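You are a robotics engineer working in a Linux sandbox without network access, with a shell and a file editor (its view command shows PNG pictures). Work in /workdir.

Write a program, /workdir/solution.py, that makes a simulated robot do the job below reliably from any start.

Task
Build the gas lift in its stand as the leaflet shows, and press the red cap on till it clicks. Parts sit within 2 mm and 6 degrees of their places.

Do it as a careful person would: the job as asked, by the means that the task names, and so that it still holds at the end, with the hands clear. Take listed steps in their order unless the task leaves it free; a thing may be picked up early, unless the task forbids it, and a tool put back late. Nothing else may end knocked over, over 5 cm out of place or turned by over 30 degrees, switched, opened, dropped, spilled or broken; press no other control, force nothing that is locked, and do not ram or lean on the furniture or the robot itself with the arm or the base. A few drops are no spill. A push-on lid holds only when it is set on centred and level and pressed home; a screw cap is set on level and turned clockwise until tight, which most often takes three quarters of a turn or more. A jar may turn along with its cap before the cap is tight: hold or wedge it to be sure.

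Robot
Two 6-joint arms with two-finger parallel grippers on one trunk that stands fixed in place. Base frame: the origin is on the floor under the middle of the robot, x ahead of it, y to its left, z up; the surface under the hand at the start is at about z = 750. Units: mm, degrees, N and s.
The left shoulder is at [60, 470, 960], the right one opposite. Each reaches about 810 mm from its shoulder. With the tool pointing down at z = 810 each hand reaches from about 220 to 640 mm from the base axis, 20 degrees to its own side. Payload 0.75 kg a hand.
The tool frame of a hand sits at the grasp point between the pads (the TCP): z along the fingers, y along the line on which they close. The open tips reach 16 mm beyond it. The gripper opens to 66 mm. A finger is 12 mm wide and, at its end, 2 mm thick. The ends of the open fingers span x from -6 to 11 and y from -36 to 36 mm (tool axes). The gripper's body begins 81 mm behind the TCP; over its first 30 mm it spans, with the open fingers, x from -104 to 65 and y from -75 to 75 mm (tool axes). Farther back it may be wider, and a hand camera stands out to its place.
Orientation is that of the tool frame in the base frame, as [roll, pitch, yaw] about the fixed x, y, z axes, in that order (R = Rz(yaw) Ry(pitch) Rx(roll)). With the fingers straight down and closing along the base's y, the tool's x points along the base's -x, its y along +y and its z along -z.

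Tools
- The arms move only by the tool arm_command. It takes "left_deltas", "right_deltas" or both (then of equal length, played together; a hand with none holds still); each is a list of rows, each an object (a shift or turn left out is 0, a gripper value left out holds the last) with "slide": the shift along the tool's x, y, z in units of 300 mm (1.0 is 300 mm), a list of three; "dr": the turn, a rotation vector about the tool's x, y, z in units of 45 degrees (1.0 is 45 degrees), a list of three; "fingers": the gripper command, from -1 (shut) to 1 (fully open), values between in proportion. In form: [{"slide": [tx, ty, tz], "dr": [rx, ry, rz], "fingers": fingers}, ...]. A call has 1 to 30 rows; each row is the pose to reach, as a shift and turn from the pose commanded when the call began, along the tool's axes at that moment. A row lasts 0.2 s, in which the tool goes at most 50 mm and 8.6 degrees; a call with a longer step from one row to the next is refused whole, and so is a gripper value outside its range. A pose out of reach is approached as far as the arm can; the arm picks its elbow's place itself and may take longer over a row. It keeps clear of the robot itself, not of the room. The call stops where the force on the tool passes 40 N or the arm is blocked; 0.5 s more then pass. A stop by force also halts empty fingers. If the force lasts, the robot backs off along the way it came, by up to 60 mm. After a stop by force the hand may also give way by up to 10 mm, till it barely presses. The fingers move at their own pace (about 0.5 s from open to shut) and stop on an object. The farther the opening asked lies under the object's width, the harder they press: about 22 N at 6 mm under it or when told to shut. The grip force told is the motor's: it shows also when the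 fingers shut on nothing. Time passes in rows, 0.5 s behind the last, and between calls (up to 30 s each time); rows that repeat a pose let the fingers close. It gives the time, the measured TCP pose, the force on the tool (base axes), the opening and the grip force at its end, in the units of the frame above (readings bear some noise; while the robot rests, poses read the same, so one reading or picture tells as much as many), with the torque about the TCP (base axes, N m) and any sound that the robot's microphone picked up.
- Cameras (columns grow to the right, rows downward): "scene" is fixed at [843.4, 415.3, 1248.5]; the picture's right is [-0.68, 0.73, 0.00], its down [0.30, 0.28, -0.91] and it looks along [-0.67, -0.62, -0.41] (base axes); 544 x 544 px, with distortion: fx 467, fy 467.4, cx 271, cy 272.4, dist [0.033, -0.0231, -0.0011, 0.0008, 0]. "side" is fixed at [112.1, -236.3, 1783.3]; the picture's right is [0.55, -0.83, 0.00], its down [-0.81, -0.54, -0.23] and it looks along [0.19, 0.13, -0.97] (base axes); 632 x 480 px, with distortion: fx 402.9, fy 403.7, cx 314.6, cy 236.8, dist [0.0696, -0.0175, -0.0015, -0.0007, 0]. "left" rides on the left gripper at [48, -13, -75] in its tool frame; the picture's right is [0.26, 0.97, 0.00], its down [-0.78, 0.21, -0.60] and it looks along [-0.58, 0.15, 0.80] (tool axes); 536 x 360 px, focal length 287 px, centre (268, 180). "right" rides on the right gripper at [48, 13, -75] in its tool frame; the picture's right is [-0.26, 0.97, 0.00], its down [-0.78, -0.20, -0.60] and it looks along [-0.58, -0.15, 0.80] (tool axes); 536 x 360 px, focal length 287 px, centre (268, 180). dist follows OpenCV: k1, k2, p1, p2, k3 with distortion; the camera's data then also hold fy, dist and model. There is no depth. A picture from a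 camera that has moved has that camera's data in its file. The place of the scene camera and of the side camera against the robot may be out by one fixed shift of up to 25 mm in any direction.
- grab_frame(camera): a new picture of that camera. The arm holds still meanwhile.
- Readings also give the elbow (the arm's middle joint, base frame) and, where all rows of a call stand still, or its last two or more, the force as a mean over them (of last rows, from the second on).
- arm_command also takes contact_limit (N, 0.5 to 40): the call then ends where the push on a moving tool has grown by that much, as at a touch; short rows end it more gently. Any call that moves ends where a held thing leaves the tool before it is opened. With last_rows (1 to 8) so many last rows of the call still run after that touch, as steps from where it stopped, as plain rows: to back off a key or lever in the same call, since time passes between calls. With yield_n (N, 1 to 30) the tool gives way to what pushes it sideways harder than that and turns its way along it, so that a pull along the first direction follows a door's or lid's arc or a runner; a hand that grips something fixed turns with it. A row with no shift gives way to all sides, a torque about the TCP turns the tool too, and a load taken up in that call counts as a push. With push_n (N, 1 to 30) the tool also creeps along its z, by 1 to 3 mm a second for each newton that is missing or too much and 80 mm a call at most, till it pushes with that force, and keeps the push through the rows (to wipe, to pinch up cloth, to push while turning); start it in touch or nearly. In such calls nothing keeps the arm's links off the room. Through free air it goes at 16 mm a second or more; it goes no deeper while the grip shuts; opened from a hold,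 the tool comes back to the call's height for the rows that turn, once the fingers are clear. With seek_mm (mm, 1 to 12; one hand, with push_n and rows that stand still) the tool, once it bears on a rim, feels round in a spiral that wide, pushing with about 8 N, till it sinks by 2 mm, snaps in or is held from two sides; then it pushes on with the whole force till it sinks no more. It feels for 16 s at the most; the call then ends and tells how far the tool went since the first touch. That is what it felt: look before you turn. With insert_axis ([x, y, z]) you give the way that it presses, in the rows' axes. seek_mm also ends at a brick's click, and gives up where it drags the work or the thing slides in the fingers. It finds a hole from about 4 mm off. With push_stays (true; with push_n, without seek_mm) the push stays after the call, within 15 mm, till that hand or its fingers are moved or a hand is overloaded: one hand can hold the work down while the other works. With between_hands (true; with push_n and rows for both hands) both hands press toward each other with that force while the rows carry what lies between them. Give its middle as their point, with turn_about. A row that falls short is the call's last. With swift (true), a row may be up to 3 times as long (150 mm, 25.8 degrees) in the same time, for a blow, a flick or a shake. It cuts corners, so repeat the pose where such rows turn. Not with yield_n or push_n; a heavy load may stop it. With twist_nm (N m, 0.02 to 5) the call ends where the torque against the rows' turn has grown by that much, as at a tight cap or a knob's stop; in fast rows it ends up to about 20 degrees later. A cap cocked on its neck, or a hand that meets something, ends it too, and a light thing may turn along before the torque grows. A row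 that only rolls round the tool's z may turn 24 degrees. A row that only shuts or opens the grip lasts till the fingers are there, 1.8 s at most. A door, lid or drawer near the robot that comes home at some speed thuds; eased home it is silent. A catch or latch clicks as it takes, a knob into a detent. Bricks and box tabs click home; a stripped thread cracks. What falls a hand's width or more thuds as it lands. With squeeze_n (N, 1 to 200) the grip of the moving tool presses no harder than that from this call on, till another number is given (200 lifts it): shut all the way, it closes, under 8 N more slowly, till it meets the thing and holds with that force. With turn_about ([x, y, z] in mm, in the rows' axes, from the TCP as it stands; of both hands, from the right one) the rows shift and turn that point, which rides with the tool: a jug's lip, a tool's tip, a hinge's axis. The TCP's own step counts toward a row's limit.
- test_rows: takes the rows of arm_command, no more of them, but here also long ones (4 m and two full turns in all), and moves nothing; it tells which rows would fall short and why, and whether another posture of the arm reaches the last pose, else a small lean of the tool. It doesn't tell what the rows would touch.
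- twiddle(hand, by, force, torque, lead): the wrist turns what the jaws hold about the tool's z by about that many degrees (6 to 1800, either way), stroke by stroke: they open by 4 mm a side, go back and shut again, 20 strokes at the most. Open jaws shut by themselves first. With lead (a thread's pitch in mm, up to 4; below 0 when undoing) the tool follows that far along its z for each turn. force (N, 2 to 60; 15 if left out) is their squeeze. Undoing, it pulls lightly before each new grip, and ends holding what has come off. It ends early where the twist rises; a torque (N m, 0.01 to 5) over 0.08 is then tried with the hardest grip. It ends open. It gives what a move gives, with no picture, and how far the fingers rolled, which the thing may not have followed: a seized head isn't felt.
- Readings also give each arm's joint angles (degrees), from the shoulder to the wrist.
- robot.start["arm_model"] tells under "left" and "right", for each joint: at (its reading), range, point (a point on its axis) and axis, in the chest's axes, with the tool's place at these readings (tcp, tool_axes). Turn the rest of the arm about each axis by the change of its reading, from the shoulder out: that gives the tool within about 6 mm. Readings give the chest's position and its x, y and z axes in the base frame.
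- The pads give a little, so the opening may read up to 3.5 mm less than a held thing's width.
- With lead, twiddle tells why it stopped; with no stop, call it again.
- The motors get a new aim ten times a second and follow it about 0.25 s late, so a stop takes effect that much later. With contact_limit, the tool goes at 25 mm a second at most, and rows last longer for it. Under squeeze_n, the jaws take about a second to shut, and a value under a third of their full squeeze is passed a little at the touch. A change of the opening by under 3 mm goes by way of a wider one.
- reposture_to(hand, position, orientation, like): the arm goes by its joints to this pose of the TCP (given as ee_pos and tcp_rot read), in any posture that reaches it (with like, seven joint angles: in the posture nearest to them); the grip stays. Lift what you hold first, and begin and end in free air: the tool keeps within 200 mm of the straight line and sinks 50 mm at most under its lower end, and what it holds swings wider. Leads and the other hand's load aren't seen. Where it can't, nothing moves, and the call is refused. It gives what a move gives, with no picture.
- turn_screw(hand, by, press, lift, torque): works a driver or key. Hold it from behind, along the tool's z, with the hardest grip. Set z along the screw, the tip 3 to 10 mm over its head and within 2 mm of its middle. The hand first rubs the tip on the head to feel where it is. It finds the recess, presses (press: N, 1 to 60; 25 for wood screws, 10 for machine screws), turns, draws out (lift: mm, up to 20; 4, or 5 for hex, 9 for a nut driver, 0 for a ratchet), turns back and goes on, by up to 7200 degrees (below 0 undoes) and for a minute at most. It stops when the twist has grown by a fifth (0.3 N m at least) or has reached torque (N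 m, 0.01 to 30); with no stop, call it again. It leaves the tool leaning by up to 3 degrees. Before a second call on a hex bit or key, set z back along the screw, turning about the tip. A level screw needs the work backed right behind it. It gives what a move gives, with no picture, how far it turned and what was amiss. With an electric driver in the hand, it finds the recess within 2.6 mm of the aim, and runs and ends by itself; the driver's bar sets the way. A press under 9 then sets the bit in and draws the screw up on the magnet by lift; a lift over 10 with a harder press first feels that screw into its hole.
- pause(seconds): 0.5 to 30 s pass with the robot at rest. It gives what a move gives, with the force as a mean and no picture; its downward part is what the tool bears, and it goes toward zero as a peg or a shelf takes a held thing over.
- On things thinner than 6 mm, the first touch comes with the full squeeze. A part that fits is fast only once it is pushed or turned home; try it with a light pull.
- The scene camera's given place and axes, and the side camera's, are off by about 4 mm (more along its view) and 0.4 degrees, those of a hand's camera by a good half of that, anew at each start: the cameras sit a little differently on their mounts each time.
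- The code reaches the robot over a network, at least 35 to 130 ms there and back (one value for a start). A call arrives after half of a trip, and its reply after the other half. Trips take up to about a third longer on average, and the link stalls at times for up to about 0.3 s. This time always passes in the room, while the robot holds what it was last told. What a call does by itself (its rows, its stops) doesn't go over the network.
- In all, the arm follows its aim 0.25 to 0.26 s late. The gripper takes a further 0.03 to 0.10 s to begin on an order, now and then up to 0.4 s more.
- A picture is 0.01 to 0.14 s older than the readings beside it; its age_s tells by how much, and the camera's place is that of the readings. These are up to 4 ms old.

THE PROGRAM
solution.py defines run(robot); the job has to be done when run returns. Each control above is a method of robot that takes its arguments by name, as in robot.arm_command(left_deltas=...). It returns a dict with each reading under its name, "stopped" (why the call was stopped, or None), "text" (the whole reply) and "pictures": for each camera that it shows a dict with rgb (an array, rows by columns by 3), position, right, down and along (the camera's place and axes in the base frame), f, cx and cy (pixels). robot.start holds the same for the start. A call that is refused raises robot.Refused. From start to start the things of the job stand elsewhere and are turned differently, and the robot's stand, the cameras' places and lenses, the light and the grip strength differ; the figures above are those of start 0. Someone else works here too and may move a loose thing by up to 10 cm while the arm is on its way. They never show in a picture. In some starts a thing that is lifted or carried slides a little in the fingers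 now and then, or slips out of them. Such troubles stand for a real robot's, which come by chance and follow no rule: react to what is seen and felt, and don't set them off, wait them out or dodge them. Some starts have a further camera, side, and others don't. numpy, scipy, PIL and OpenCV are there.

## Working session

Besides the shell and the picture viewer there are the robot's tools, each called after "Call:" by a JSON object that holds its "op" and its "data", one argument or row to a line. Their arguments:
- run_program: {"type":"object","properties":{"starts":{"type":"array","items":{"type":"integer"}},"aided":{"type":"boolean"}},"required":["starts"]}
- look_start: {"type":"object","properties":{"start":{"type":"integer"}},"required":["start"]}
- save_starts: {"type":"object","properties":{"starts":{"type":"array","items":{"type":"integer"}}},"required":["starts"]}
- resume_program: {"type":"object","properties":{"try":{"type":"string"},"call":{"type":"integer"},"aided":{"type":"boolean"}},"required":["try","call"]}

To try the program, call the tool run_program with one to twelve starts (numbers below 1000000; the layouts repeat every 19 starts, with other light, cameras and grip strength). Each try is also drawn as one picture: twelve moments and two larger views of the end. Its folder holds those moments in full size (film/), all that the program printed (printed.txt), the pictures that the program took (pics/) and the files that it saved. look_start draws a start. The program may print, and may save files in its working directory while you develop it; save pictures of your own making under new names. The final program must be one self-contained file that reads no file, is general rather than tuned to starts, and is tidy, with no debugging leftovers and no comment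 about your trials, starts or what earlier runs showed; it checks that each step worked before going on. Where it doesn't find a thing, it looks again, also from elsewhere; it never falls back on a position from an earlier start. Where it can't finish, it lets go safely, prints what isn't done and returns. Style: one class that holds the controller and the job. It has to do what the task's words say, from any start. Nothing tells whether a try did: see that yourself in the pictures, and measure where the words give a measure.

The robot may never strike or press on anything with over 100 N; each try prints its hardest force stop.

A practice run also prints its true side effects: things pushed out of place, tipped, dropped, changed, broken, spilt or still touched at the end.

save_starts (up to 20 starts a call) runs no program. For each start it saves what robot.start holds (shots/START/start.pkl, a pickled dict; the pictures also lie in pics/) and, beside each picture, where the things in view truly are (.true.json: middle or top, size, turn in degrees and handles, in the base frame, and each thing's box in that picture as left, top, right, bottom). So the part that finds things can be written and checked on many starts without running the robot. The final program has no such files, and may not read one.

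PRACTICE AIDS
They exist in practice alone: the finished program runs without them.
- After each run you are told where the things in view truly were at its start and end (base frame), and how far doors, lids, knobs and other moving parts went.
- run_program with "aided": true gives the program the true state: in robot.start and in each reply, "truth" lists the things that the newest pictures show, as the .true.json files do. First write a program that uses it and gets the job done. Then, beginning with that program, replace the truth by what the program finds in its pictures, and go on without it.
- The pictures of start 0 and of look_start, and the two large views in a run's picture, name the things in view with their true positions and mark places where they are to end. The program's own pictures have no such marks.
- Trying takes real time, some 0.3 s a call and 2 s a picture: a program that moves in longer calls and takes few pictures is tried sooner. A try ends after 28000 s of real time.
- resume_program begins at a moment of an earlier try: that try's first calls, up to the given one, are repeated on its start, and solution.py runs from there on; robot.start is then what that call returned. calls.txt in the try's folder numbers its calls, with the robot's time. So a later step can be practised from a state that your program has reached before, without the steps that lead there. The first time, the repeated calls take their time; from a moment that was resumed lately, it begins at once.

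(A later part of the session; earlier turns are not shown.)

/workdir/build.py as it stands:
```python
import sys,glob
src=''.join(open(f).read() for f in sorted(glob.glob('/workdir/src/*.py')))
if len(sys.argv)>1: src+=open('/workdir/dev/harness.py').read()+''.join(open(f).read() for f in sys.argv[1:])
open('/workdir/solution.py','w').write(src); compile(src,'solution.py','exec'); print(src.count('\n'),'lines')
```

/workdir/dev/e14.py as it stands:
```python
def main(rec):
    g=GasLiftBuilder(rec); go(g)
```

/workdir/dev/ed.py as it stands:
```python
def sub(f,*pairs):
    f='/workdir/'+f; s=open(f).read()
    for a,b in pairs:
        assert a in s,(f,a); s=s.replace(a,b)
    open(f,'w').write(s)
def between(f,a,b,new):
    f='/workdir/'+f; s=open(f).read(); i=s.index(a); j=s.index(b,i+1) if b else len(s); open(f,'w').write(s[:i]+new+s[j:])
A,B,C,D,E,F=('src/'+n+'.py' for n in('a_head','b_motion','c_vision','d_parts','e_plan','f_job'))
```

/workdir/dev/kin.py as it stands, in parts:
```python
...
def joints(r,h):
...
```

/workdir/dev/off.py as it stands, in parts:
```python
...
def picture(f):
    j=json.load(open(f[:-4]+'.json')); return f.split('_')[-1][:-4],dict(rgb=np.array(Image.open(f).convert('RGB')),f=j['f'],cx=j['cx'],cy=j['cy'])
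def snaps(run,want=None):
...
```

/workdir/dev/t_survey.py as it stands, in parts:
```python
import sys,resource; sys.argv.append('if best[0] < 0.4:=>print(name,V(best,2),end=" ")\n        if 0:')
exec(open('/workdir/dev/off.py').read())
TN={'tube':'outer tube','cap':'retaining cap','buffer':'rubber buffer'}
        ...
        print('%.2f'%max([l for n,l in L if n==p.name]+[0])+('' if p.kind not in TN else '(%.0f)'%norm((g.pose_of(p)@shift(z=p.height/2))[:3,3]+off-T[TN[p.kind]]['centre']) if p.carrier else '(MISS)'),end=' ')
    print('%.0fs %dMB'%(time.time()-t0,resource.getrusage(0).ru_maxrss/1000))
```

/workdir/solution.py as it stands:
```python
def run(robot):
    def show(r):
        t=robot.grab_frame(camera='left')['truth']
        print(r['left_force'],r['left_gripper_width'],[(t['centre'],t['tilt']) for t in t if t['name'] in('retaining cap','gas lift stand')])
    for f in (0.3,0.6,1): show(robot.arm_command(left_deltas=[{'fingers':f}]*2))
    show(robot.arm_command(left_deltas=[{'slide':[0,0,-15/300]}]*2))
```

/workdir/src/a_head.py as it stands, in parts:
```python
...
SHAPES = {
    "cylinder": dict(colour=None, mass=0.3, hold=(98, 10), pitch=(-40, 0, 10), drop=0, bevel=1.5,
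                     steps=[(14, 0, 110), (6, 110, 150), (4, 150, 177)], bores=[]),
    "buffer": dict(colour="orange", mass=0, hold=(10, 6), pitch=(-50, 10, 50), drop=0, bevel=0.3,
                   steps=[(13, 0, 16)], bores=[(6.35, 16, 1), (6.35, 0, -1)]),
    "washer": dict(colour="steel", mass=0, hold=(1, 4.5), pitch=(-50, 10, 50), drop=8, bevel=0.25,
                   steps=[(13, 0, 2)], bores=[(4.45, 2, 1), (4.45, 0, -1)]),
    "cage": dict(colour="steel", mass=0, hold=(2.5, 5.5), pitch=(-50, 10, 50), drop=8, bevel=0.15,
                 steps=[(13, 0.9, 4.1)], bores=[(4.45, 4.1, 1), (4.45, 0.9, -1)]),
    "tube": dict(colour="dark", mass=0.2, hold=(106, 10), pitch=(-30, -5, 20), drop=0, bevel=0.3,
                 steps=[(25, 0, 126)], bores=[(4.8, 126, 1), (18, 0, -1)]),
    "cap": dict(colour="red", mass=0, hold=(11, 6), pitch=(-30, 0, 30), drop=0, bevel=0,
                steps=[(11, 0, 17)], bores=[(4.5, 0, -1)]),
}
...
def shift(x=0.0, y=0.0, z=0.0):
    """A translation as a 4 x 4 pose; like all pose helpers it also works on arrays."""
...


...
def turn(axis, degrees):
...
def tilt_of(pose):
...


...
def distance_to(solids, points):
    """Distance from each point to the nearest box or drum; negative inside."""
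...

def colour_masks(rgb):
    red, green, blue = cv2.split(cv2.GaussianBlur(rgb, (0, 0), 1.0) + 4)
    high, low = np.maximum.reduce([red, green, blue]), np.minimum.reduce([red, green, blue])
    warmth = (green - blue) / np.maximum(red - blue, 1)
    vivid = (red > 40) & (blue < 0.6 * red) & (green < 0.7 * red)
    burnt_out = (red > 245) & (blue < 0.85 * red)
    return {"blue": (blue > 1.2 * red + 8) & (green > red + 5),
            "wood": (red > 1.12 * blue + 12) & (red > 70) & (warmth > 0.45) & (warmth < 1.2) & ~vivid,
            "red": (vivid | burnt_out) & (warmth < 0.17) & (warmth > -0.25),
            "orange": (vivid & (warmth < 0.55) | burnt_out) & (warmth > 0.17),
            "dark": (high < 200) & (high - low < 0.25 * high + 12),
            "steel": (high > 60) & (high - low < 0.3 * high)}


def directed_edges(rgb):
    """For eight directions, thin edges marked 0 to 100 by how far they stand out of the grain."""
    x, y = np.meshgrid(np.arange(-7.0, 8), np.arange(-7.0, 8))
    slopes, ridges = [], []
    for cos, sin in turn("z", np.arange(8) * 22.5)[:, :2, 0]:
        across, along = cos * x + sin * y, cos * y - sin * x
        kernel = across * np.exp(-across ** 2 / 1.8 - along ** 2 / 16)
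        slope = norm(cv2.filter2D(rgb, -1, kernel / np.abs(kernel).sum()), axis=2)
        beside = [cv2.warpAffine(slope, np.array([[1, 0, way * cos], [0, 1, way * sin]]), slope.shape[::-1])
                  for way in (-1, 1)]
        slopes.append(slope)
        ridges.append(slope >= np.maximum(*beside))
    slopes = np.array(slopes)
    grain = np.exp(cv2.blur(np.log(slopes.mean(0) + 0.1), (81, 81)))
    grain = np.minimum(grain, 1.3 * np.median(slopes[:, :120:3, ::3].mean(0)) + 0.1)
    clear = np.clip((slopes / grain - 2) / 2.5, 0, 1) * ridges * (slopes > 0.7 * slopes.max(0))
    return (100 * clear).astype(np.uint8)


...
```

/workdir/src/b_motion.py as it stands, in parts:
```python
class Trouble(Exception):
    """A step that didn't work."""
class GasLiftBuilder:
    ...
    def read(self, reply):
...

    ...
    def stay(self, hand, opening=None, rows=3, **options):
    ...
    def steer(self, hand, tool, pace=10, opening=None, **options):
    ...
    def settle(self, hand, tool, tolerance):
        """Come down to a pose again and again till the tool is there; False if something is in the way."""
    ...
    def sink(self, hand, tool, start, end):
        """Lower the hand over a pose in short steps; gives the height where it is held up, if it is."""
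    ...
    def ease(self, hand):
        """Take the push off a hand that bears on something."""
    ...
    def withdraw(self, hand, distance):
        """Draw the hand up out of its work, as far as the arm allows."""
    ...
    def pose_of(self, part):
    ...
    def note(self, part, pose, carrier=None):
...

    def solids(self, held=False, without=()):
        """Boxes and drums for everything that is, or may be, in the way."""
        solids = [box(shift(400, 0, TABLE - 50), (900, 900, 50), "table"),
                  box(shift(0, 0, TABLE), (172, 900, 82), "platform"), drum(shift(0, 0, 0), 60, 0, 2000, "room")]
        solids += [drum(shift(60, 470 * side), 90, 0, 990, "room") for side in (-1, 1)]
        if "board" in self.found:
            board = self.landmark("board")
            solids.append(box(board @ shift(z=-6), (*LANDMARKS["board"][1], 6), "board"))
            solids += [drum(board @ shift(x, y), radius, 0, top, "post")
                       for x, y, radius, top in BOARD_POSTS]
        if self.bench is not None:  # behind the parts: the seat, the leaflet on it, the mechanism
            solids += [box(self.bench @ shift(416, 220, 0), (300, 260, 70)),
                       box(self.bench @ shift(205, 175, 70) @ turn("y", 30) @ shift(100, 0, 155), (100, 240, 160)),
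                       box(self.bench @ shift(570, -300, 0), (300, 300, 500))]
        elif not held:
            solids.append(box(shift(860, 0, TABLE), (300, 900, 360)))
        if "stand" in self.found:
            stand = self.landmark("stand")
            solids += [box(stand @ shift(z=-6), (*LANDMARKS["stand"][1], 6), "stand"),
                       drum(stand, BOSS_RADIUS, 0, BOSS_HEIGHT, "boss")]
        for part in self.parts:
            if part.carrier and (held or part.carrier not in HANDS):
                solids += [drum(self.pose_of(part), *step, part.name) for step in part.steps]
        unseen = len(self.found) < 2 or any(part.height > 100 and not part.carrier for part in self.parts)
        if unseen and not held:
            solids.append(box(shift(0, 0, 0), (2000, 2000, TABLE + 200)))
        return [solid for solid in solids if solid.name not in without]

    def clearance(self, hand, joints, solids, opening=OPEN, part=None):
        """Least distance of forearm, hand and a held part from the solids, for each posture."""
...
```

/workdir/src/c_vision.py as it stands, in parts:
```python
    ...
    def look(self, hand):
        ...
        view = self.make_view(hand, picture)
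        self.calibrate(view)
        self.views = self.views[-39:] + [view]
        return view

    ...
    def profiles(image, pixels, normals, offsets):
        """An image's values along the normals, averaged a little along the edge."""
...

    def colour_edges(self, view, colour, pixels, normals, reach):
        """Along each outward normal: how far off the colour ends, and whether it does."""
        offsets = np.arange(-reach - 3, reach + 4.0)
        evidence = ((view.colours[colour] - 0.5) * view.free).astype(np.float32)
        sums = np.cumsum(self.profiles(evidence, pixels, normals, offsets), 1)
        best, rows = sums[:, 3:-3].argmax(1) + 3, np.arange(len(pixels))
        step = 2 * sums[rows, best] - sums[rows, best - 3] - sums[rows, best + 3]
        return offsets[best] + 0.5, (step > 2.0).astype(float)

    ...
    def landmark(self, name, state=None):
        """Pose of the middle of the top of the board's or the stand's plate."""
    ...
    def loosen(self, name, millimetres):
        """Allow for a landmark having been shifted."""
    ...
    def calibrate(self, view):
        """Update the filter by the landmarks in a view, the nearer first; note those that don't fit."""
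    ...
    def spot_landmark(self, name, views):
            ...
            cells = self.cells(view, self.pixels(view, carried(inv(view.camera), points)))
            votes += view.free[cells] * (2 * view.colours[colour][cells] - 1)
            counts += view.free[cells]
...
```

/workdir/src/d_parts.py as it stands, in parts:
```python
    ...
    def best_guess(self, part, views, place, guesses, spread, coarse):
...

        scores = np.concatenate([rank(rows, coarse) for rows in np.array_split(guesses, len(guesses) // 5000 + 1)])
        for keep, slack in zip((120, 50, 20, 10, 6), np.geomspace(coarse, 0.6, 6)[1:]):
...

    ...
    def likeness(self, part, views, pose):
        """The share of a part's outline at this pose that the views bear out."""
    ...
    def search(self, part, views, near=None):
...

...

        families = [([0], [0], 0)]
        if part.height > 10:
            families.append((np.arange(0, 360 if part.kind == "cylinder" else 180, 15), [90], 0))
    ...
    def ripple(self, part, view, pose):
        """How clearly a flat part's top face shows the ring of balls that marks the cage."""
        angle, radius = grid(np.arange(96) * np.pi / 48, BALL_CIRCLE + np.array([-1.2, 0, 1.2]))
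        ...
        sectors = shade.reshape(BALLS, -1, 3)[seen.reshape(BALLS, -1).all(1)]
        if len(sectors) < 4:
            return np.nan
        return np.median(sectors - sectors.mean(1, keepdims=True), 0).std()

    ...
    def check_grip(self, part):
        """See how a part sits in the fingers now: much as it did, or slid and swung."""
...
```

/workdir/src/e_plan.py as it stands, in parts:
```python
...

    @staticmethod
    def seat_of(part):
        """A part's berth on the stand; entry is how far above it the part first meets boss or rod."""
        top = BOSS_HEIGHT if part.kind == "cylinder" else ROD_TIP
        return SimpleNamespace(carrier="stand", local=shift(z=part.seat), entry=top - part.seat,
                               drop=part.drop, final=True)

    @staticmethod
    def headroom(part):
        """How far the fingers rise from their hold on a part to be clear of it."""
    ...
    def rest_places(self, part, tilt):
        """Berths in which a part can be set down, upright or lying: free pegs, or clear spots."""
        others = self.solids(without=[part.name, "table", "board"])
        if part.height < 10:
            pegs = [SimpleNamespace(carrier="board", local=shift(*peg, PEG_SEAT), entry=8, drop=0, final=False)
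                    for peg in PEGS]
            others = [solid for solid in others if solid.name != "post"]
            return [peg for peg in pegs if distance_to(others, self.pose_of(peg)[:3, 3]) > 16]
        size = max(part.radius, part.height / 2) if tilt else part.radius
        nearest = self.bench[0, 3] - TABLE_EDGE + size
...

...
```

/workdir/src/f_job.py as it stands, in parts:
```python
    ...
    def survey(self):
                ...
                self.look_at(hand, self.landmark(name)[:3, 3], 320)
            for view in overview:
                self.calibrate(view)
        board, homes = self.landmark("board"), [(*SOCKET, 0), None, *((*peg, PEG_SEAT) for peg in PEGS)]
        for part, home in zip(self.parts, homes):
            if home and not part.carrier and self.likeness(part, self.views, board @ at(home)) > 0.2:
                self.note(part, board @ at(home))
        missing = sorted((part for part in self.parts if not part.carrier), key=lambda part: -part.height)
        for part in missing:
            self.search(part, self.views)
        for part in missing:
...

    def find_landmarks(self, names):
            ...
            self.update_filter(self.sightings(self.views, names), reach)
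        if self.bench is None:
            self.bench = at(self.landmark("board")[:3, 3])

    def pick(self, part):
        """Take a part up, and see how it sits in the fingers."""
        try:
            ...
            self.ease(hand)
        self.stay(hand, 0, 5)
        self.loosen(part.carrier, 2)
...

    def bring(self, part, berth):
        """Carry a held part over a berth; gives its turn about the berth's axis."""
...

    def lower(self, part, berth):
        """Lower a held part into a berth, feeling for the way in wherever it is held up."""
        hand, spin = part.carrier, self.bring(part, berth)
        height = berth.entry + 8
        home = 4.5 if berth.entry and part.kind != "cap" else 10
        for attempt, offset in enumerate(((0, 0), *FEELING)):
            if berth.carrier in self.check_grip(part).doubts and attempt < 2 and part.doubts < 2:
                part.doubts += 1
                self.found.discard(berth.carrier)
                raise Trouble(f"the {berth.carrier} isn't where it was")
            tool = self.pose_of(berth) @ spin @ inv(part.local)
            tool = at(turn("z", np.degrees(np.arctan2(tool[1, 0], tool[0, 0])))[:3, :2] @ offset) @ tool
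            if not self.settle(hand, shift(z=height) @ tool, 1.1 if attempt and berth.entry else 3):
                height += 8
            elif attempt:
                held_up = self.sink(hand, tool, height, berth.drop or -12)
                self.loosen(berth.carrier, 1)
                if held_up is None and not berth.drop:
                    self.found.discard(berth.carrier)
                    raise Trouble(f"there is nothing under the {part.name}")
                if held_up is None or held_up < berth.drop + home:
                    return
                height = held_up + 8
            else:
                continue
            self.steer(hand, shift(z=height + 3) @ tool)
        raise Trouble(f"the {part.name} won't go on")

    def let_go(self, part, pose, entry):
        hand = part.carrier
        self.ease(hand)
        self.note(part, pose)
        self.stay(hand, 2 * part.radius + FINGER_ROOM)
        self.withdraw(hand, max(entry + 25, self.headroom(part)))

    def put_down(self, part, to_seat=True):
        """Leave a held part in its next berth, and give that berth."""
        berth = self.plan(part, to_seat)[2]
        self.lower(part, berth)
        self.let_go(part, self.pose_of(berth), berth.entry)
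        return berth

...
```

View /workdir/my/a.png

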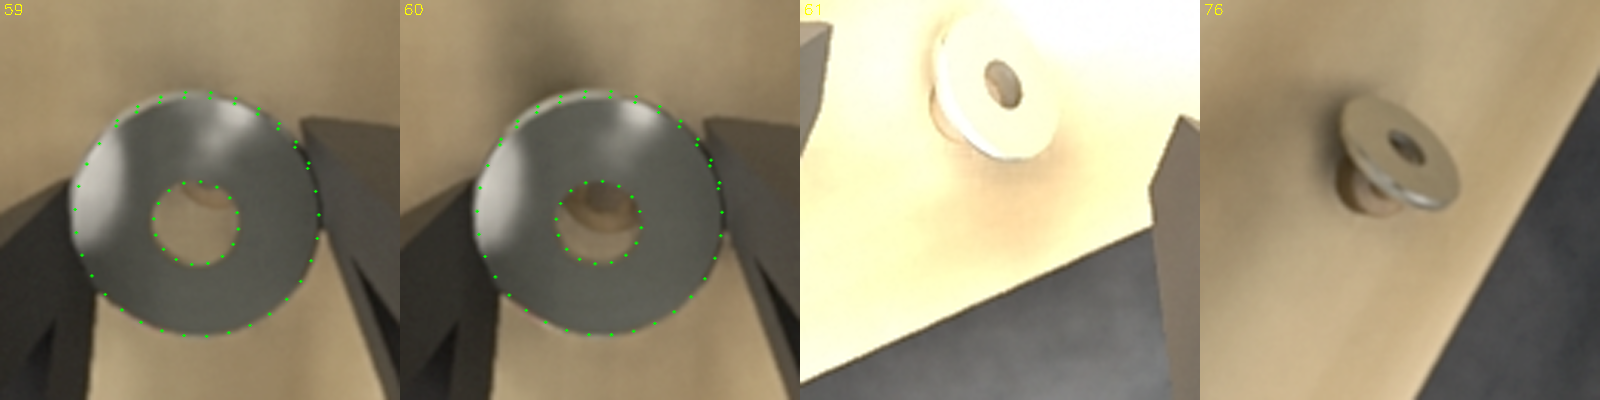

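```bash
cd /workdir && python - <<'EOF'
exec(open('dev/ed.py').read())
between(A,'def colour_masks','def directed_edges','''def colour_masks(rgb):
    red, green, blue = cv2.split(cv2.GaussianBlur(rgb, (0, 0), 1.0) + 4)
    high, low = np.maximum.reduce([red, green, blue]), np.minimum.reduce([red, green, blue])
    warmth = (green - blue) / np.maximum(red - blue, 1)
    vivid = (red > 40) & (blue < 0.6 * red) & (green < 0.7 * red)
    burnt_out = (red > 245) & (blue < 0.85 * red)
    reddish = (red > 25) & (blue < 0.85 * red) & (warmth < 0.42) & (warmth > -0.25)
    surely_red = reddish & (vivid & (warmth < 0.17) | burnt_out & (warmth < 0.26) & (blue > 130))
    return {"blue": (blue > np.minimum(1.2 * red + 8, red + 25)) & (green > red + 5),
            "wood": (red > 1.12 * blue + 12) & (red > 70) & (warmth > 0.45) & (warmth < 1.2) & ~vivid,
            "red": reddish & (cv2.blur(surely_red - 0.25 * reddish, (25, 25)) > 0),
            "orange": (vivid & (warmth < 0.55) | burnt_out) & (warmth > 0.17),
            "dark": (high < 200) & (high - low < 0.25 * high + 12),
            "bright": high > 60, "white": np.minimum(red, green) > 250}


''')
sub(A,('colour="steel"','colour="bright"'),
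 ('drop=0, bevel=0,\n','drop=5, bevel=0,\n'),
 ('''bevel=1.5,
                     steps''','''bevel=1.5,
                     squeeze=200, steps'''),
 ('''steps=[(13, 0, 16)]''','''squeeze=18, steps=[(13, 0, 16)]'''),('steps=[(13, 0, 2)]','squeeze=200, steps=[(13, 0, 2)]'),
 ('steps=[(13, 0.9, 4.1)]','squeeze=200, steps=[(13, 0.9, 4.1)]'),('steps=[(25, 0, 126)]','squeeze=200, steps=[(25, 0, 126)]'),('steps=[(11, 0, 17)]','squeeze=16, steps=[(11, 0, 17)]'))
sub(C,('self.views[-39:]','self.views[-21:]'),
 ('''        evidence = ((view.colours[colour] - 0.5) * view.free).astype(np.float32)
        sums = np.cumsum(self.profiles(evidence, pixels''','''        sums = np.cumsum(self.profiles(self.evidence(view, colour) / 2, pixels'''),
 ('''    def colour_edges(''','''    @staticmethod
    def evidence(view, colour):
        """1 where a view shows a colour and -1 where it doesn't; pale wood may be burnt out to white."""
        doubtful = np.where(view.colours["white"] & (colour == "wood"), 0.5, -1)
        return (np.where(view.colours[colour], 1, doubtful) * view.free).astype(np.float32)

    def colour_edges('''),
 ('votes += view.free[cells] * (2 * view.colours[colour][cells] - 1)','votes += self.evidence(view, colour)[cells]'),
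 ('best[0] < 0.4','best[0] < 0.25'),('(step > 2.0)','(step > 1.7)'))
sub(D,('// 5000 + 1','// 2000 + 1'),
 ('''        if len(sectors) < 4:
''','''        if len(sectors) < 4 or np.median(sectors) > np.log(765):
'''),('marks the cage."""','marks the cage; nan if unseen."""'))
sub(F,('''            for view in overview:
                self.calibrate(view)
''','''            for view in overview:
                self.calibrate(view)
            for name in lost:
                if sum(name in view.anchors for view in self.views) < 3:
                    self.found.discard(name)
                    raise Trouble(f"the {name} can't be made out")
        if self.bench is None:
            self.bench = at(self.landmark("board")[:3, 3])
'''),('''        if self.bench is None:
            self.bench = at(self.landmark("board")[:3, 3])

    def pick''','''
    def pick'''),
 ('''        board, homes = self.landmark("board"), [(*SOCKET, 0), None, *((*peg, PEG_SEAT) for peg in PEGS)]
        for part, home in zip(self.parts, homes):
            if home and not part.carrier and self.likeness(part, self.views, board @ at(home)) > 0.2:
                self.note(part, board @ at(home))
''','''        self.find_parts()

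    def find_parts(self):
        """Look for the missing parts in the latest views: in their holders, and then all over."""
        discs, pegs = self.parts[2:5], [(*peg, PEG_SEAT) for peg in PEGS]
        for part, holder in ((self.parts[0], (*SOCKET, 0)), *zip(discs, pegs), *itertools.product(discs, pegs)):
            pose = self.landmark("board") @ at(holder)
            if not part.carrier and self.is_vacant(pose) and self.likeness(part, self.views, pose) > 0.23:
                self.note(part, pose)
'''),
 ('self.stay(hand, 0, 5)','self.stay(hand, 0, 6, squeeze_n=part.squeeze)'))
sub(E,('''            others = [solid for solid in others if solid.name != "post"]
            return [peg for peg in pegs if distance_to(others, self.pose_of(peg)[:3, 3]) > 16]
''','''            return [peg for peg in pegs if self.is_vacant(self.pose_of(peg))]
        others = self.solids(without=[part.name, "table", "board"])
'''),('''        others = self.solids(without=[part.name, "table", "board"])
        if part.height''','''        if part.height'''))
sub(B,('''    def solids(self''','''    def is_vacant(self, pose):
        return all(norm((self.pose_of(part) - pose)[:3, 3]) > 29
                   for part in self.parts if part.carrier not in (None, *HANDS))

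    def solids(self'''))
between(F,'    def lower(self','    def put_down','''    def lower(self, part, berth):
        """Lower a held part into a berth, feeling for the way in wherever it is held up."""
        hand, spin = part.carrier, self.bring(part, berth)
        height = berth.entry + 8
        for attempt, offset in enumerate(((0, 0), *FEELING)):
            if berth.carrier in self.check_grip(part).doubts and attempt < 2 and part.doubts < 2:
                part.doubts += 1
                self.found.discard(berth.carrier)
                raise Trouble(f"the {berth.carrier} isn't where it was")
            tool = self.pose_of(berth) @ spin @ inv(part.local)
            tool = at(turn("z", np.degrees(np.arctan2(tool[1, 0], tool[0, 0])))[:3, :2] @ offset) @ tool
            if not self.settle(hand, shift(z=height) @ tool, 1.1 if attempt and berth.entry else 3):
                height += 8
            elif attempt:
                held_up = self.sink(hand, tool, height, berth.drop or -12)
                self.loosen(berth.carrier, 1)
                if held_up is None and not berth.drop:
                    self.found.discard(berth.carrier)
                    raise Trouble(f"there is nothing under the {part.name}")
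                if self.is_home(part, berth, held_up):
                    return
                height = berth.entry + 8 if held_up is None or berth.entry < 20 else held_up + 8
            else:
                continue
            self.steer(hand, shift(z=height + 3) @ tool)
        raise Trouble(f"the {part.name} won't go on")

    def is_home(self, part, berth, held_up):
        """Whether a lowered part has gone all the way, rather than stopped or tipped in the fingers."""
        leeway = 10 if not berth.entry else 4.5 if berth.final else 2.8
        if held_up is not None and held_up > berth.drop + leeway:
            return False
        if not berth.entry or part.height > 100:
            return True
        before = part.local
        self.check_grip(part)
        change = inv(before) @ part.local
        return tilt_of(change) < 12 and change[2, 3] < 0.4 * (berth.entry - berth.drop)

    def let_go(self, part, pose, entry):
        """Open as wide as there is room for, so that nothing clings to a finger, and draw away."""
        hand = part.carrier
        self.ease(hand)
        openings = np.linspace(2 * part.radius + FINGER_ROOM, OPEN, 4)
        room = np.array([self.clearance(hand, self.joints[hand], self.solids(), width) for width in openings])
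        self.note(part, pose)
        for opening in (openings[0], openings[room > min(room[0] - 1, 4)].max()):
            self.stay(hand, opening)
        self.withdraw(hand, max(entry + 25, self.headroom(part)))

''')
sub('dev/t_survey.py',('best[0] < 0.4','best[0] < 0.25'),("    print('%.0fs","    import gc; gc.collect(); print('%.0fs"))
sub('dev/off.py',("rgb=np.array(Image.open(f).convert('RGB')),f=j","rgb=np.clip(np.array(Image.open(f).convert('RGB'))*float(os.environ.get('GAIN',1)),0,255).astype('u1'),f=j"))
EOF
python dev/t_survey.py runs/019_start{97,99,102,109} > my/1.txt & (GAIN=1.5 python dev/t_survey.py runs/019_start{103,105,111}; GAIN=0.6 python dev/t_survey.py runs/019_start{106,107}) > my/2.txt; wait; cat my/1.txt my/2.txt
```

```text
019_start97 board [0.51 345 15 -6] stand [0.47 310 285 0] anch [20, 15] doubt [0, 0] off [-1 6] 0.45 0.66(5) 0.61 0.62 0.64 0.69(6) 0.71(9) 49s 380MB
019_start99 board [0.39 460 -205 0] stand [0.54 445 95 0] anch [18, 19] doubt [0, 0] off [-6 0] 0.53 0.59(1) 0.44 0.62 0.62 0.71(1) 0.59(2) 54s 598MB
019_start102 board [0.52 350 -140 0] stand [0.46 370 170 -18] anch [17, 18] doubt [0, 0] off [3 4] 0.44 0.63(1) 0.48 0.51 0.51 0.53(1) 0.69(1) 55s 611MB
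019_start109 board [0.57 350 -80 0] stand [0.54 315 240 0] anch [17, 18] doubt [0, 0] off [-2 -1] 0.50 0.66(2) 0.65 0.63 0.65 0.66(2) 0.70(2) 40s 611MB
019_start103 board [0.54 465 -195 0] stand [0.66 420 50 0] anch [18, 19] doubt [2, 0] off [1 -3] 0.38 0.60(2) 0.58 0.56 0.53 0.40(2) 0.70(2) 61s 370MB
019_start105 board [0.49 275 -220 0] stand [0.5 275 90 0] anch [16, 18] doubt [3, 0] off [-8 3] 0.47 0.51(1) 0.56 0.60 0.55 0.60(0) 0.71(0) 45s 582MB
019_start111 board [0.5 465 -145 0] stand [0.62 395 180 -39] anch [20, 17] doubt [0, 0] off [-4 3] 0.46 0.49(2) 0.33 0.35 0.34 0.58(2) 0.68(2) 57s 601MB
019_start106 board [0.5 375 -125 0] stand [0.55 420 205 0] anch [18, 18] doubt [0, 0] off [2 -1] 0.58 0.64(3) 0.69 0.69 0.67 0.55(5) 0.71(2) 48s 371MB
019_start107 board [0.6 450 -30 0] stand [0.67 440 240 -45] anch [20, 17] doubt [0, 0] off [-3 4] 0.46 0.37(2) 0.54 0.57 0.57 0.64(2) 0.65(2) 44s 595MB
```

```bash
cd /workdir && python build.py dev/spy.py dev/e14.py; (for i in $(seq 150); do sleep 10; free -m | awk 'NR==2{printf "%s ",$3}'; done > my/mem.txt &) 
```

```text
1609 lines
```

Call:
{"op": "run_program", "data": {
  "starts": [97,99,103,105,106,107,109,111],
  "aided": true
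}}

```text
start 97: the program ran to its end; ended at 763 s after 415 calls; force stops 0; side effects: none; picture: runs/023_start97/film.png
truly, at the start (base frame, mm): gas lift stand middle [298.0, 247.0, 771.0], turned 36.0 degrees; gas cylinder middle [384.0, 74.0, 851.0], turned -95.0 degrees; rubber buffer middle [367.0, -41.0, 770.0], turned 47.0 degrees; bearing washer middle [295.0, 27.0, 771.0], turned -95.0 degrees; ball cage middle [289.0, -38.0, 772.0], turned -95.0 degrees; bearing washer middle [283.0, -103.0, 771.0], turned -95.0 degrees; outer tube middle [383.0, -130.0, 825.0], turned -104.0 degrees; retaining cap middle [379.0, -220.0, 759.0], turned -147.0 degrees; gas lift parts board middle [337.0, -12.0, 766.0], turned -95.0 degrees; gas lift leaflet middle [670.0, 140.0, 963.0], turned -90.0 degrees; screw middle [536.0, 374.0, 821.0], turned -90.0 degrees
truly, at the end (base frame, mm): gas lift stand middle [298.0, 247.0, 771.0], turned 36.0 degrees; gas cylinder middle [297.0, 247.0, 855.0], turned -83.0 degrees; rubber buffer middle [298.0, 247.0, 884.0], turned -10.0 degrees; bearing washer middle [297.0, 247.0, 917.0], turned -69.0 degrees; ball cage middle [298.0, 247.0, 921.0], turned -129.0 degrees; bearing washer middle [298.0, 247.0, 924.0], turned -162.0 degrees; outer tube middle [297.0, 246.0, 867.0], turned -102.0 degrees; retaining cap middle [297.0, 247.0, 940.0], turned -82.0 degrees; screw middle [536.0, 374.0, 821.0], turned -90.0 degrees; gas lift column middle [746.0, -284.0, 1078.0], slid to 100.0 (shut 0.0, open 100.0)
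truly, parts that move: gas lift column slides from 0 (shut) to 100 (open) mm: 100 at the start, 100 to 100 on the way, 100 at the end; tension knob turns from 0 (shut) to 2160 (open) degrees: 720 at the start, 720 to 720 on the way, 720 at the end; rocking housing turns from 0 (shut) to 12 (open) degrees: -0 at the start, -0 to -0 on the way, -0 at the end; height lever turns from 0 (shut) to 10 (open) degrees: -0 at the start, -0 to -0 on the way, -0 at the end
The gas lift is built and its cap has clicked.

start 99: the program ran to its end; ended at 1253 s after 615 calls; force stops 0; side effects: none; picture: runs/023_start99/film.png
truly, at the start (base frame, mm): gas lift stand middle [448.0, 95.0, 771.0], turned -101.0 degrees; gas cylinder middle [511.0, -95.0, 851.0], turned -92.0 degrees; rubber buffer middle [355.0, -346.0, 758.0], turned 10.0 degrees; bearing washer middle [425.0, -148.0, 771.0], turned -92.0 degrees; ball cage middle [423.0, -213.0, 772.0], turned -92.0 degrees; bearing washer middle [421.0, -278.0, 771.0], turned -92.0 degrees; outer tube middle [422.0, -81.0, 825.0], turned 57.0 degrees; retaining cap middle [494.0, -24.0, 761.0], turned 172.0 degrees; gas lift parts board middle [469.0, -184.0, 766.0], turned -92.0 degrees; screw middle [636.0, 224.0, 821.0], turned -90.0 degrees; gas lift leaflet middle [770.0, -10.0, 963.0], turned -90.0 degrees
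truly, at the end (base frame, mm): gas lift stand middle [448.0, 95.0, 771.0], turned -101.0 degrees; gas cylinder middle [448.0, 95.0, 855.0], turned -54.0 degrees; rubber buffer middle [448.0, 95.0, 884.0], turned 94.0 degrees; bearing washer middle [448.0, 95.0, 917.0], turned -114.0 degrees; ball cage middle [448.0, 95.0, 921.0], turned -114.0 degrees; bearing washer middle [448.0, 95.0, 924.0], turned -175.0 degrees; outer tube middle [449.0, 94.0, 867.0], turned 83.0 degrees; retaining cap middle [550.0, 4.0, 761.0], turned -103.0 degrees; screw middle [636.0, 224.0, 821.0], turned -90.0 degrees; gas lift leaflet middle [770.0, -10.0, 963.0], turned -90.0 degrees; gas lift parts board middle [469.0, -184.0, 766.0], turned -92.0 degrees; chair seat middle [828.0, 32.0, 790.0], turned -90.0 degrees; cross-head screwdriver middle [666.0, 400.0, 764.0], turned -95.0 degrees
truly, parts that move: tension knob turns from 0 (shut) to 2160 (open) degrees: 720 at the start, 720 to 720 on the way, 720 at the end; gas lift column slides from 0 (shut) to 100 (open) mm: 100 at the start, 100 to 100 on the way, 100 at the end; rocking housing turns from 0 (shut) to 12 (open) degrees: -0 at the start, -0 to -0 on the way, -0 at the end
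Trouble: the red cap isn't on its seat.
Trouble: the red cap isn't on its seat.
Trouble: the red cap isn't on its seat.
Trouble: the red cap isn't on its seat.
Trouble: the red cap isn't on its seat.
Trouble: the red cap isn't on its seat.
Trouble: the red cap isn't on its seat.
  try: main(rec)
         ~~~~^^^^^
  File "solution.py", line 1609, in main
    g=GasLiftBuilder(rec); go(g)
                           ~~^^^
  File "solution.py", line 1607, in go
    g.stand_back=sb; g.pick=pk; g.build(); P('END',[p.name for p in g.undone()],'cpu %.0f'%time.process_time())
                                ~~~~~~~^^
  File "solution.py", line 1505, in build
    self.stand_back()
    ~~~~~~~~~~~~~~~^^
  File "solution.py", line 1604, in sb
    if n[0]>7: raise SystemError('too many troubles')
               ^^^^^^^^^^^^^^^^^^^^^^^^^^^^^^^^^^^^^^
SystemError: too many troubles

start 103: the program ran to its end; ended at 698 s after 299 calls; force stops 0; side effects: none; picture: runs/023_start103/film.png
truly, at the start (base frame, mm): gas lift stand middle [418.0, 70.0, 771.0], turned 89.0 degrees; gas cylinder middle [508.0, -82.0, 851.0], turned -89.0 degrees; rubber buffer middle [523.0, -2.0, 758.0], turned -101.0 degrees; bearing washer middle [424.0, -139.0, 771.0], turned -89.0 degrees; ball cage middle [425.0, -204.0, 772.0], turned -89.0 degrees; bearing washer middle [426.0, -269.0, 771.0], turned -89.0 degrees; outer tube middle [489.0, -211.0, 825.0], turned -159.0 degrees; retaining cap middle [420.0, -361.0, 759.0], turned -123.0 degrees; gas lift parts board middle [469.0, -173.0, 766.0], turned -89.0 degrees; screw middle [636.0, 224.0, 821.0], turned -90.0 degrees; gas lift leaflet middle [770.0, -10.0, 963.0], turned -90.0 degrees; tension knob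 middle [764.0, -439.0, 846.0], turned to 720.0 degrees (shut 0.0, open 2160.0)
truly, at the end (base frame, mm): gas lift stand middle [418.0, 70.0, 771.0], turned 89.0 degrees; gas cylinder middle [418.0, 70.0, 855.0], turned -82.0 degrees; rubber buffer middle [523.0, -2.0, 758.0], turned -101.0 degrees; bearing washer middle [424.0, -139.0, 771.0], turned -89.0 degrees; ball cage middle [425.0, -204.0, 772.0], turned -89.0 degrees; bearing washer middle [426.0, -269.0, 771.0], turned -89.0 degrees; outer tube middle [489.0, -211.0, 825.0], turned -159.0 degrees; retaining cap middle [352.0, -360.0, 759.0], turned -119.0 degrees; gas lift parts board middle [469.0, -173.0, 766.0], turned -89.0 degrees; gas lift leaflet middle [770.0, -10.0, 963.0], turned -90.0 degrees; chair seat middle [828.0, 32.0, 790.0], turned -90.0 degrees
truly, parts that move: tension knob turns from 0 (shut) to 2160 (open) degrees: 720 at the start, 720 to 720 on the way, 720 at the end; rocking housing turns from 0 (shut) to 12 (open) degrees: -0 at the start, -0 to -0 on the way, -0 at the end; gas lift column slides from 0 (shut) to 100 (open) mm: 100 at the start, 100 to 100 on the way, 100 at the end; height lever turns from 0 (shut) to 10 (open) degrees: -0 at the start, -0 to -0 on the way, -0 at the end
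Trouble: neither hand can deal with the rubber buffer.
Trouble: the rubber buffer isn't on its seat.
Trouble: the rubber buffer isn't on its seat.
Trouble: the rubber buffer isn't on its seat.
Trouble: the rubber buffer isn't on its seat.
Trouble: the rubber buffer isn't on its seat.
Trouble: the rubber buffer isn't on its seat.
  try: main(rec)
         ~~~~^^^^^
  File "solution.py", line 1609, in main
    g=GasLiftBuilder(rec); go(g)
                           ~~^^^
  File "solution.py", line 1607, in go
    g.stand_back=sb; g.pick=pk; g.build(); P('END',[p.name for p in g.undone()],'cpu %.0f'%time.process_time())
                                ~~~~~~~^^
  File "solution.py", line 1505, in build
    self.stand_back()
    ~~~~~~~~~~~~~~~^^
  File "solution.py", line 1604, in sb
    if n[0]>7: raise SystemError('too many troubles')
               ^^^^^^^^^^^^^^^^^^^^^^^^^^^^^^^^^^^^^^
SystemError: too many troubles

start 105: the program ran to its end; ended at 705 s after 383 calls; force stops 0; side effects: none; picture: runs/023_start105/film.png
truly, at the start (base frame, mm): gas lift stand middle [289.0, 82.0, 771.0], turned 9.0 degrees; gas cylinder middle [340.0, -150.0, 851.0], turned -90.0 degrees; rubber buffer middle [245.0, -399.0, 758.0], turned -20.0 degrees; bearing washer middle [255.0, -205.0, 771.0], turned -90.0 degrees; ball cage middle [255.0, -270.0, 772.0], turned -90.0 degrees; bearing washer middle [255.0, -335.0, 771.0], turned -90.0 degrees; outer tube middle [291.0, -55.0, 813.0], turned 72.0 degrees; retaining cap middle [207.0, -240.0, 759.0], turned -140.0 degrees; gas lift parts board middle [300.0, -240.0, 766.0], turned -90.0 degrees; screw middle [486.0, 174.0, 821.0], turned -90.0 degrees; gas lift leaflet middle [620.0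, -60.0, 963.0], turned -90.0 degrees; tension knob middle [614.0, -489.0, 846.0], turned to 720.0 degrees (shut 0.0, open 2160.0); flat screwdriver middle [668.0, -292.0, 764.0], turned 6.0 degrees; gas lift column middle [696.0, -484.0, 1078.0], slid to 100.0 (shut 0.0, open 100.0); rocking housing middle [669.0, -485.0, 809.0], turned to -0.0 degrees (shut 0.0, open 12.0); screw middle [613.0, 167.0, 821.0], turned -90.0 degrees
truly, at the end (base frame, mm): gas lift stand middle [289.0, 82.0, 771.0], turned 9.0 degrees; gas cylinder middle [289.0, 82.0, 855.0], turned -61.0 degrees; rubber buffer middle [289.0, 82.0, 884.0], turned -78.0 degrees; bearing washer middle [289.0, 83.0, 917.0], turned 139.0 degrees; ball cage middle [290.0, 82.0, 921.0], turned 148.0 degrees; bearing washer middle [289.0, 82.0, 924.0], turned 136.0 degrees; outer tube middle [290.0, 81.0, 867.0], turned 77.0 degrees; retaining cap middle [289.0, 82.0, 940.0], turned 128.0 degrees; gas lift column middle [696.0, -484.0, 1078.0], slid to 100.0 (shut 0.0, open 100.0); tension knob middle [614.0, -489.0, 846.0], turned to 720.0 degrees (shut 0.0, open 2160.0)
truly, parts that move: tension knob turns from 0 (shut) to 2160 (open) degrees: 720 at the start, 720 to 720 on the way, 720 at the end; gas lift column slides from 0 (shut) to 100 (open) mm: 100 at the start, 100 to 100 on the way, 100 at the end; rocking housing turns from 0 (shut) to 12 (open) degrees: -0 at the start, -0 to -0 on the way, -0 at the end
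The gas lift is built and its cap has clicked.

start 106: the program ran to its end; ended at 808 s after 423 calls; force stops 0; side effects: none; picture: runs/023_start106/film.png
truly, at the start (base frame, mm): gas lift stand middle [425.0, 225.0, 771.0], turned -82.0 degrees; gas cylinder middle [425.0, -13.0, 851.0], turned -90.0 degrees; rubber buffer middle [373.0, -3.0, 770.0], turned 18.0 degrees; bearing washer middle [340.0, -68.0, 771.0], turned -90.0 degrees; ball cage middle [340.0, -133.0, 772.0], turned -90.0 degrees; bearing washer middle [340.0, -198.0, 771.0], turned -90.0 degrees; outer tube middle [514.0, -303.0, 775.0], turned 34.0 degrees; retaining cap middle [336.0, 72.0, 759.0], turned 54.0 degrees; gas lift parts board middle [385.0, -103.0, 766.0], turned -90.0 degrees; screw middle [586.0, 324.0, 821.0], turned -90.0 degrees; gas lift leaflet middle [720.0, 90.0, 963.0], turned -90.0 degrees
truly, at the end (base frame, mm): gas lift stand middle [425.0, 225.0, 771.0], turned -82.0 degrees; gas cylinder middle [424.0, 225.0, 855.0], turned -41.0 degrees; rubber buffer middle [423.0, 224.0, 884.0], turned 77.0 degrees; bearing washer middle [424.0, 225.0, 917.0], turned -137.0 degrees; ball cage middle [424.0, 225.0, 921.0], turned 13.0 degrees; bearing washer middle [424.0, 225.0, 924.0], turned 23.0 degrees; outer tube middle [424.0, 225.0, 867.0], turned 34.0 degrees; retaining cap middle [424.0, 225.0, 940.0], turned 76.0 degrees; screw middle [586.0, 324.0, 821.0], turned -90.0 degrees
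truly, parts that move: tension knob turns from 0 (shut) to 2160 (open) degrees: 720 at the start, 720 to 720 on the way, 720 at the end; gas lift column slides from 0 (shut) to 100 (open) mm: 100 at the start, 100 to 100 on the way, 100 at the end; rocking housing turns from 0 (shut) to 12 (open) degrees: -0 at the start, -0 to -0 on the way, -0 at the end; height lever turns from 0 (shut) to 10 (open) degrees: -0 at the start, -0 to -0 on the way, -0 at the end
The gas lift is built and its cap has clicked.

start 107: the program ran to its end; ended at 802 s after 437 calls; force stops 0; side effects: none; picture: runs/023_start107/film.png
truly, at the start (base frame, mm): gas lift stand middle [441.0, 235.0, 771.0], turned -134.0 degrees; gas cylinder middle [490.0, 50.0, 851.0], turned -90.0 degrees; rubber buffer middle [344.0, -33.0, 758.0], turned -61.0 degrees; bearing washer middle [405.0, -5.0, 771.0], turned -90.0 degrees; ball cage middle [405.0, -70.0, 772.0], turned -90.0 degrees; bearing washer middle [405.0, -135.0, 771.0], turned -90.0 degrees; outer tube middle [484.0, -231.0, 813.0], turned -142.0 degrees; retaining cap middle [354.0, -131.0, 759.0], turned -42.0 degrees; gas lift parts board middle [450.0, -40.0, 766.0], turned -90.0 degrees
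truly, at the end (base frame, mm): gas lift stand middle [441.0, 235.0, 771.0], turned -134.0 degrees; gas cylinder middle [440.0, 234.0, 855.0], turned -64.0 degrees; rubber buffer middle [441.0, 234.0, 884.0], turned 23.0 degrees; bearing washer middle [441.0, 235.0, 917.0], turned -6.0 degrees; ball cage middle [441.0, 235.0, 921.0], turned -144.0 degrees; bearing washer middle [441.0, 235.0, 924.0], turned 6.0 degrees; outer tube middle [441.0, 234.0, 867.0], turned -81.0 degrees; retaining cap middle [440.0, 234.0, 940.0], turned 8.0 degrees; screw middle [636.0, 374.0, 821.0], turned -90.0 degrees
truly, parts that move: tension knob turns from 0 (shut) to 2160 (open) degrees: 720 at the start, 720 to 720 on the way, 720 at the end; gas lift column slides from 0 (shut) to 100 (open) mm: 100 at the start, 100 to 100 on the way, 100 at the end; rocking housing turns from 0 (shut) to 12 (open) degrees: -0 at the start, -0 to -0 on the way, -0 at the end; height lever turns from 0 (shut) to 10 (open) degrees: -0 at the start, -0 to -0 on the way, -0 at the end
The gas lift is built and its cap has clicked.

start 109: the program ran to its end; ended at 870 s after 468 calls; force stops 0; side effects: none; picture: runs/023_start109/film.png
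truly, at the start (base frame, mm): gas lift stand middle [313.0, 231.0, 771.0], turned 92.0 degrees; gas cylinder middle [387.0, 3.0, 851.0], turned -89.0 degrees; rubber buffer middle [282.0, 36.0, 770.0], turned 128.0 degrees; bearing washer middle [303.0, -53.0, 771.0], turned -89.0 degrees; ball cage middle [303.0, -118.0, 772.0], turned -89.0 degrees; bearing washer middle [304.0, -183.0, 771.0], turned -89.0 degrees; outer tube middle [413.0, -263.0, 813.0], turned -23.0 degrees; retaining cap middle [391.0, -131.0, 771.0], turned 97.0 degrees; gas lift parts board middle [348.0, -88.0, 766.0], turned -89.0 degrees; screw middle [536.0, 324.0, 821.0], turned -90.0 degrees; gas lift leaflet middle [670.0, 90.0, 963.0], turned -90.0 degrees
truly, at the end (base frame, mm): gas lift stand middle [313.0, 231.0, 771.0], turned 92.0 degrees; gas cylinder middle [313.0, 231.0, 855.0], turned -73.0 degrees; rubber buffer middle [313.0, 231.0, 884.0], turned 145.0 degrees; bearing washer middle [312.0, 232.0, 917.0], turned -128.0 degrees; ball cage middle [312.0, 231.0, 921.0], turned -153.0 degrees; bearing washer middle [312.0, 231.0, 924.0], turned -123.0 degrees; outer tube middle [312.0, 231.0, 867.0], turned 46.0 degrees; retaining cap middle [313.0, 231.0, 940.0], turned 29.0 degrees; screw middle [536.0, 324.0, 821.0], turned -90.0 degrees; gas lift column middle [746.0, -334.0, 1078.0], slid to 100.0 (shut 0.0, open 100.0); cross-head screwdriver middle [566.0, 500.0, 764.0], turned -95.0 degrees; tension knob middle [664.0, -339.0, 846.0], turned to 720.0 degrees (shut 0.0, open 2160.0)
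truly, parts that move: gas lift column slides from 0 (shut) to 100 (open) mm: 100 at the start, 100 to 100 on the way, 100 at the end; tension knob turns from 0 (shut) to 2160 (open) degrees: 720 at the start, 720 to 720 on the way, 720 at the end; rocking housing turns from 0 (shut) to 12 (open) degrees: -0 at the start, -0 to -0 on the way, -0 at the end; height lever turns from 0 (shut) to 10 (open) degrees: -0 at the start, -0 to -0 on the way, -0 at the end
Trouble: the red cap isn't where it was.
The gas lift is built and its cap has clicked.

start 111: the program ran to its end; ended at 454 s after 197 calls; force stops 0; side effects: none; picture: runs/023_start111/film.png
truly, at the start (base frame, mm): gas lift stand middle [400.0, 174.0, 771.0], turned 140.0 degrees; gas cylinder middle [511.0, -68.0, 851.0], turned -90.0 degrees; rubber buffer middle [466.0, -101.0, 770.0], turned 88.0 degrees; bearing washer middle [426.0, -123.0, 771.0], turned -90.0 degrees; ball cage middle [425.0, -188.0, 772.0], turned -90.0 degrees; bearing washer middle [425.0, -253.0, 771.0], turned -90.0 degrees; outer tube middle [511.0, -158.0, 825.0], turned -90.0 degrees; retaining cap middle [348.0, -88.0, 759.0], turned 110.0 degrees; gas lift parts board middle [471.0, -158.0, 766.0], turned -90.0 degrees; screw middle [636.0, 274.0, 821.0], turned -90.0 degrees; gas lift leaflet middle [770.0, 40.0, 963.0], turned -90.0 degrees
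truly, at the end (base frame, mm): gas lift stand middle [400.0, 174.0, 771.0], turned 140.0 degrees; gas cylinder middle [400.0, 174.0, 855.0], turned -49.0 degrees; rubber buffer middle [510.0, -112.0, 770.0], turned 85.0 degrees; bearing washer middle [426.0, -123.0, 771.0], turned -90.0 degrees; ball cage middle [425.0, -188.0, 772.0], turned -90.0 degrees; bearing washer middle [425.0, -253.0, 771.0], turned -90.0 degrees; outer tube middle [510.0, -159.0, 825.0], turned -90.0 degrees; retaining cap middle [348.0, -88.0, 759.0], turned 110.0 degrees; gas lift parts board middle [470.0, -158.0, 766.0], turned -90.0 degrees; gas lift leaflet middle [770.0, 40.0, 963.0], turned -90.0 degrees; flat screwdriver middle [818.0, -192.0, 764.0], turned 6.0 degrees; chair seat middle [828.0, 82.0, 790.0], turned -90.0 degrees; screw middle [636.0, 274.0, 821.0], turned -90.0 degrees; tension knob middle [764.0, -389.0, 846.0], turned to 720.0 degrees (shut 0.0, open 2160.0)
truly, parts that move: tension knob turns from 0 (shut) to 2160 (open) degrees: 720 at the start, 720 to 720 on the way, 720 at the end; rocking housing turns from 0 (shut) to 12 (open) degrees: -0 at the start, -0 to -0 on the way, -0 at the end
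Trouble: the rubber buffer isn't where it was.
Trouble: neither hand can deal with the rubber buffer.
Trouble: neither hand can deal with the rubber buffer.
Trouble: neither hand can deal with the rubber buffer.
Trouble: neither hand can deal with the rubber buffer.
Trouble: neither hand can deal with the rubber buffer.
Trouble: neither hand can deal with the rubber buffer.
  try: main(rec)
         ~~~~^^^^^
  File "solution.py", line 1609, in main
    g=GasLiftBuilder(rec); go(g)
                           ~~^^^
  File "solution.py", line 1607, in go
    g.stand_back=sb; g.pick=pk; g.build(); P('END',[p.name for p in g.undone()],'cpu %.0f'%time.process_time())
                                ~~~~~~~^^
  File "solution.py", line 1505, in build
    self.stand_back()
    ~~~~~~~~~~~~~~~^^
  File "solution.py", line 1604, in sb
    if n[0]>7: raise SystemError('too many troubles')
               ^^^^^^^^^^^^^^^^^^^^^^^^^^^^^^^^^^^^^^
SystemError: too many troubles
```

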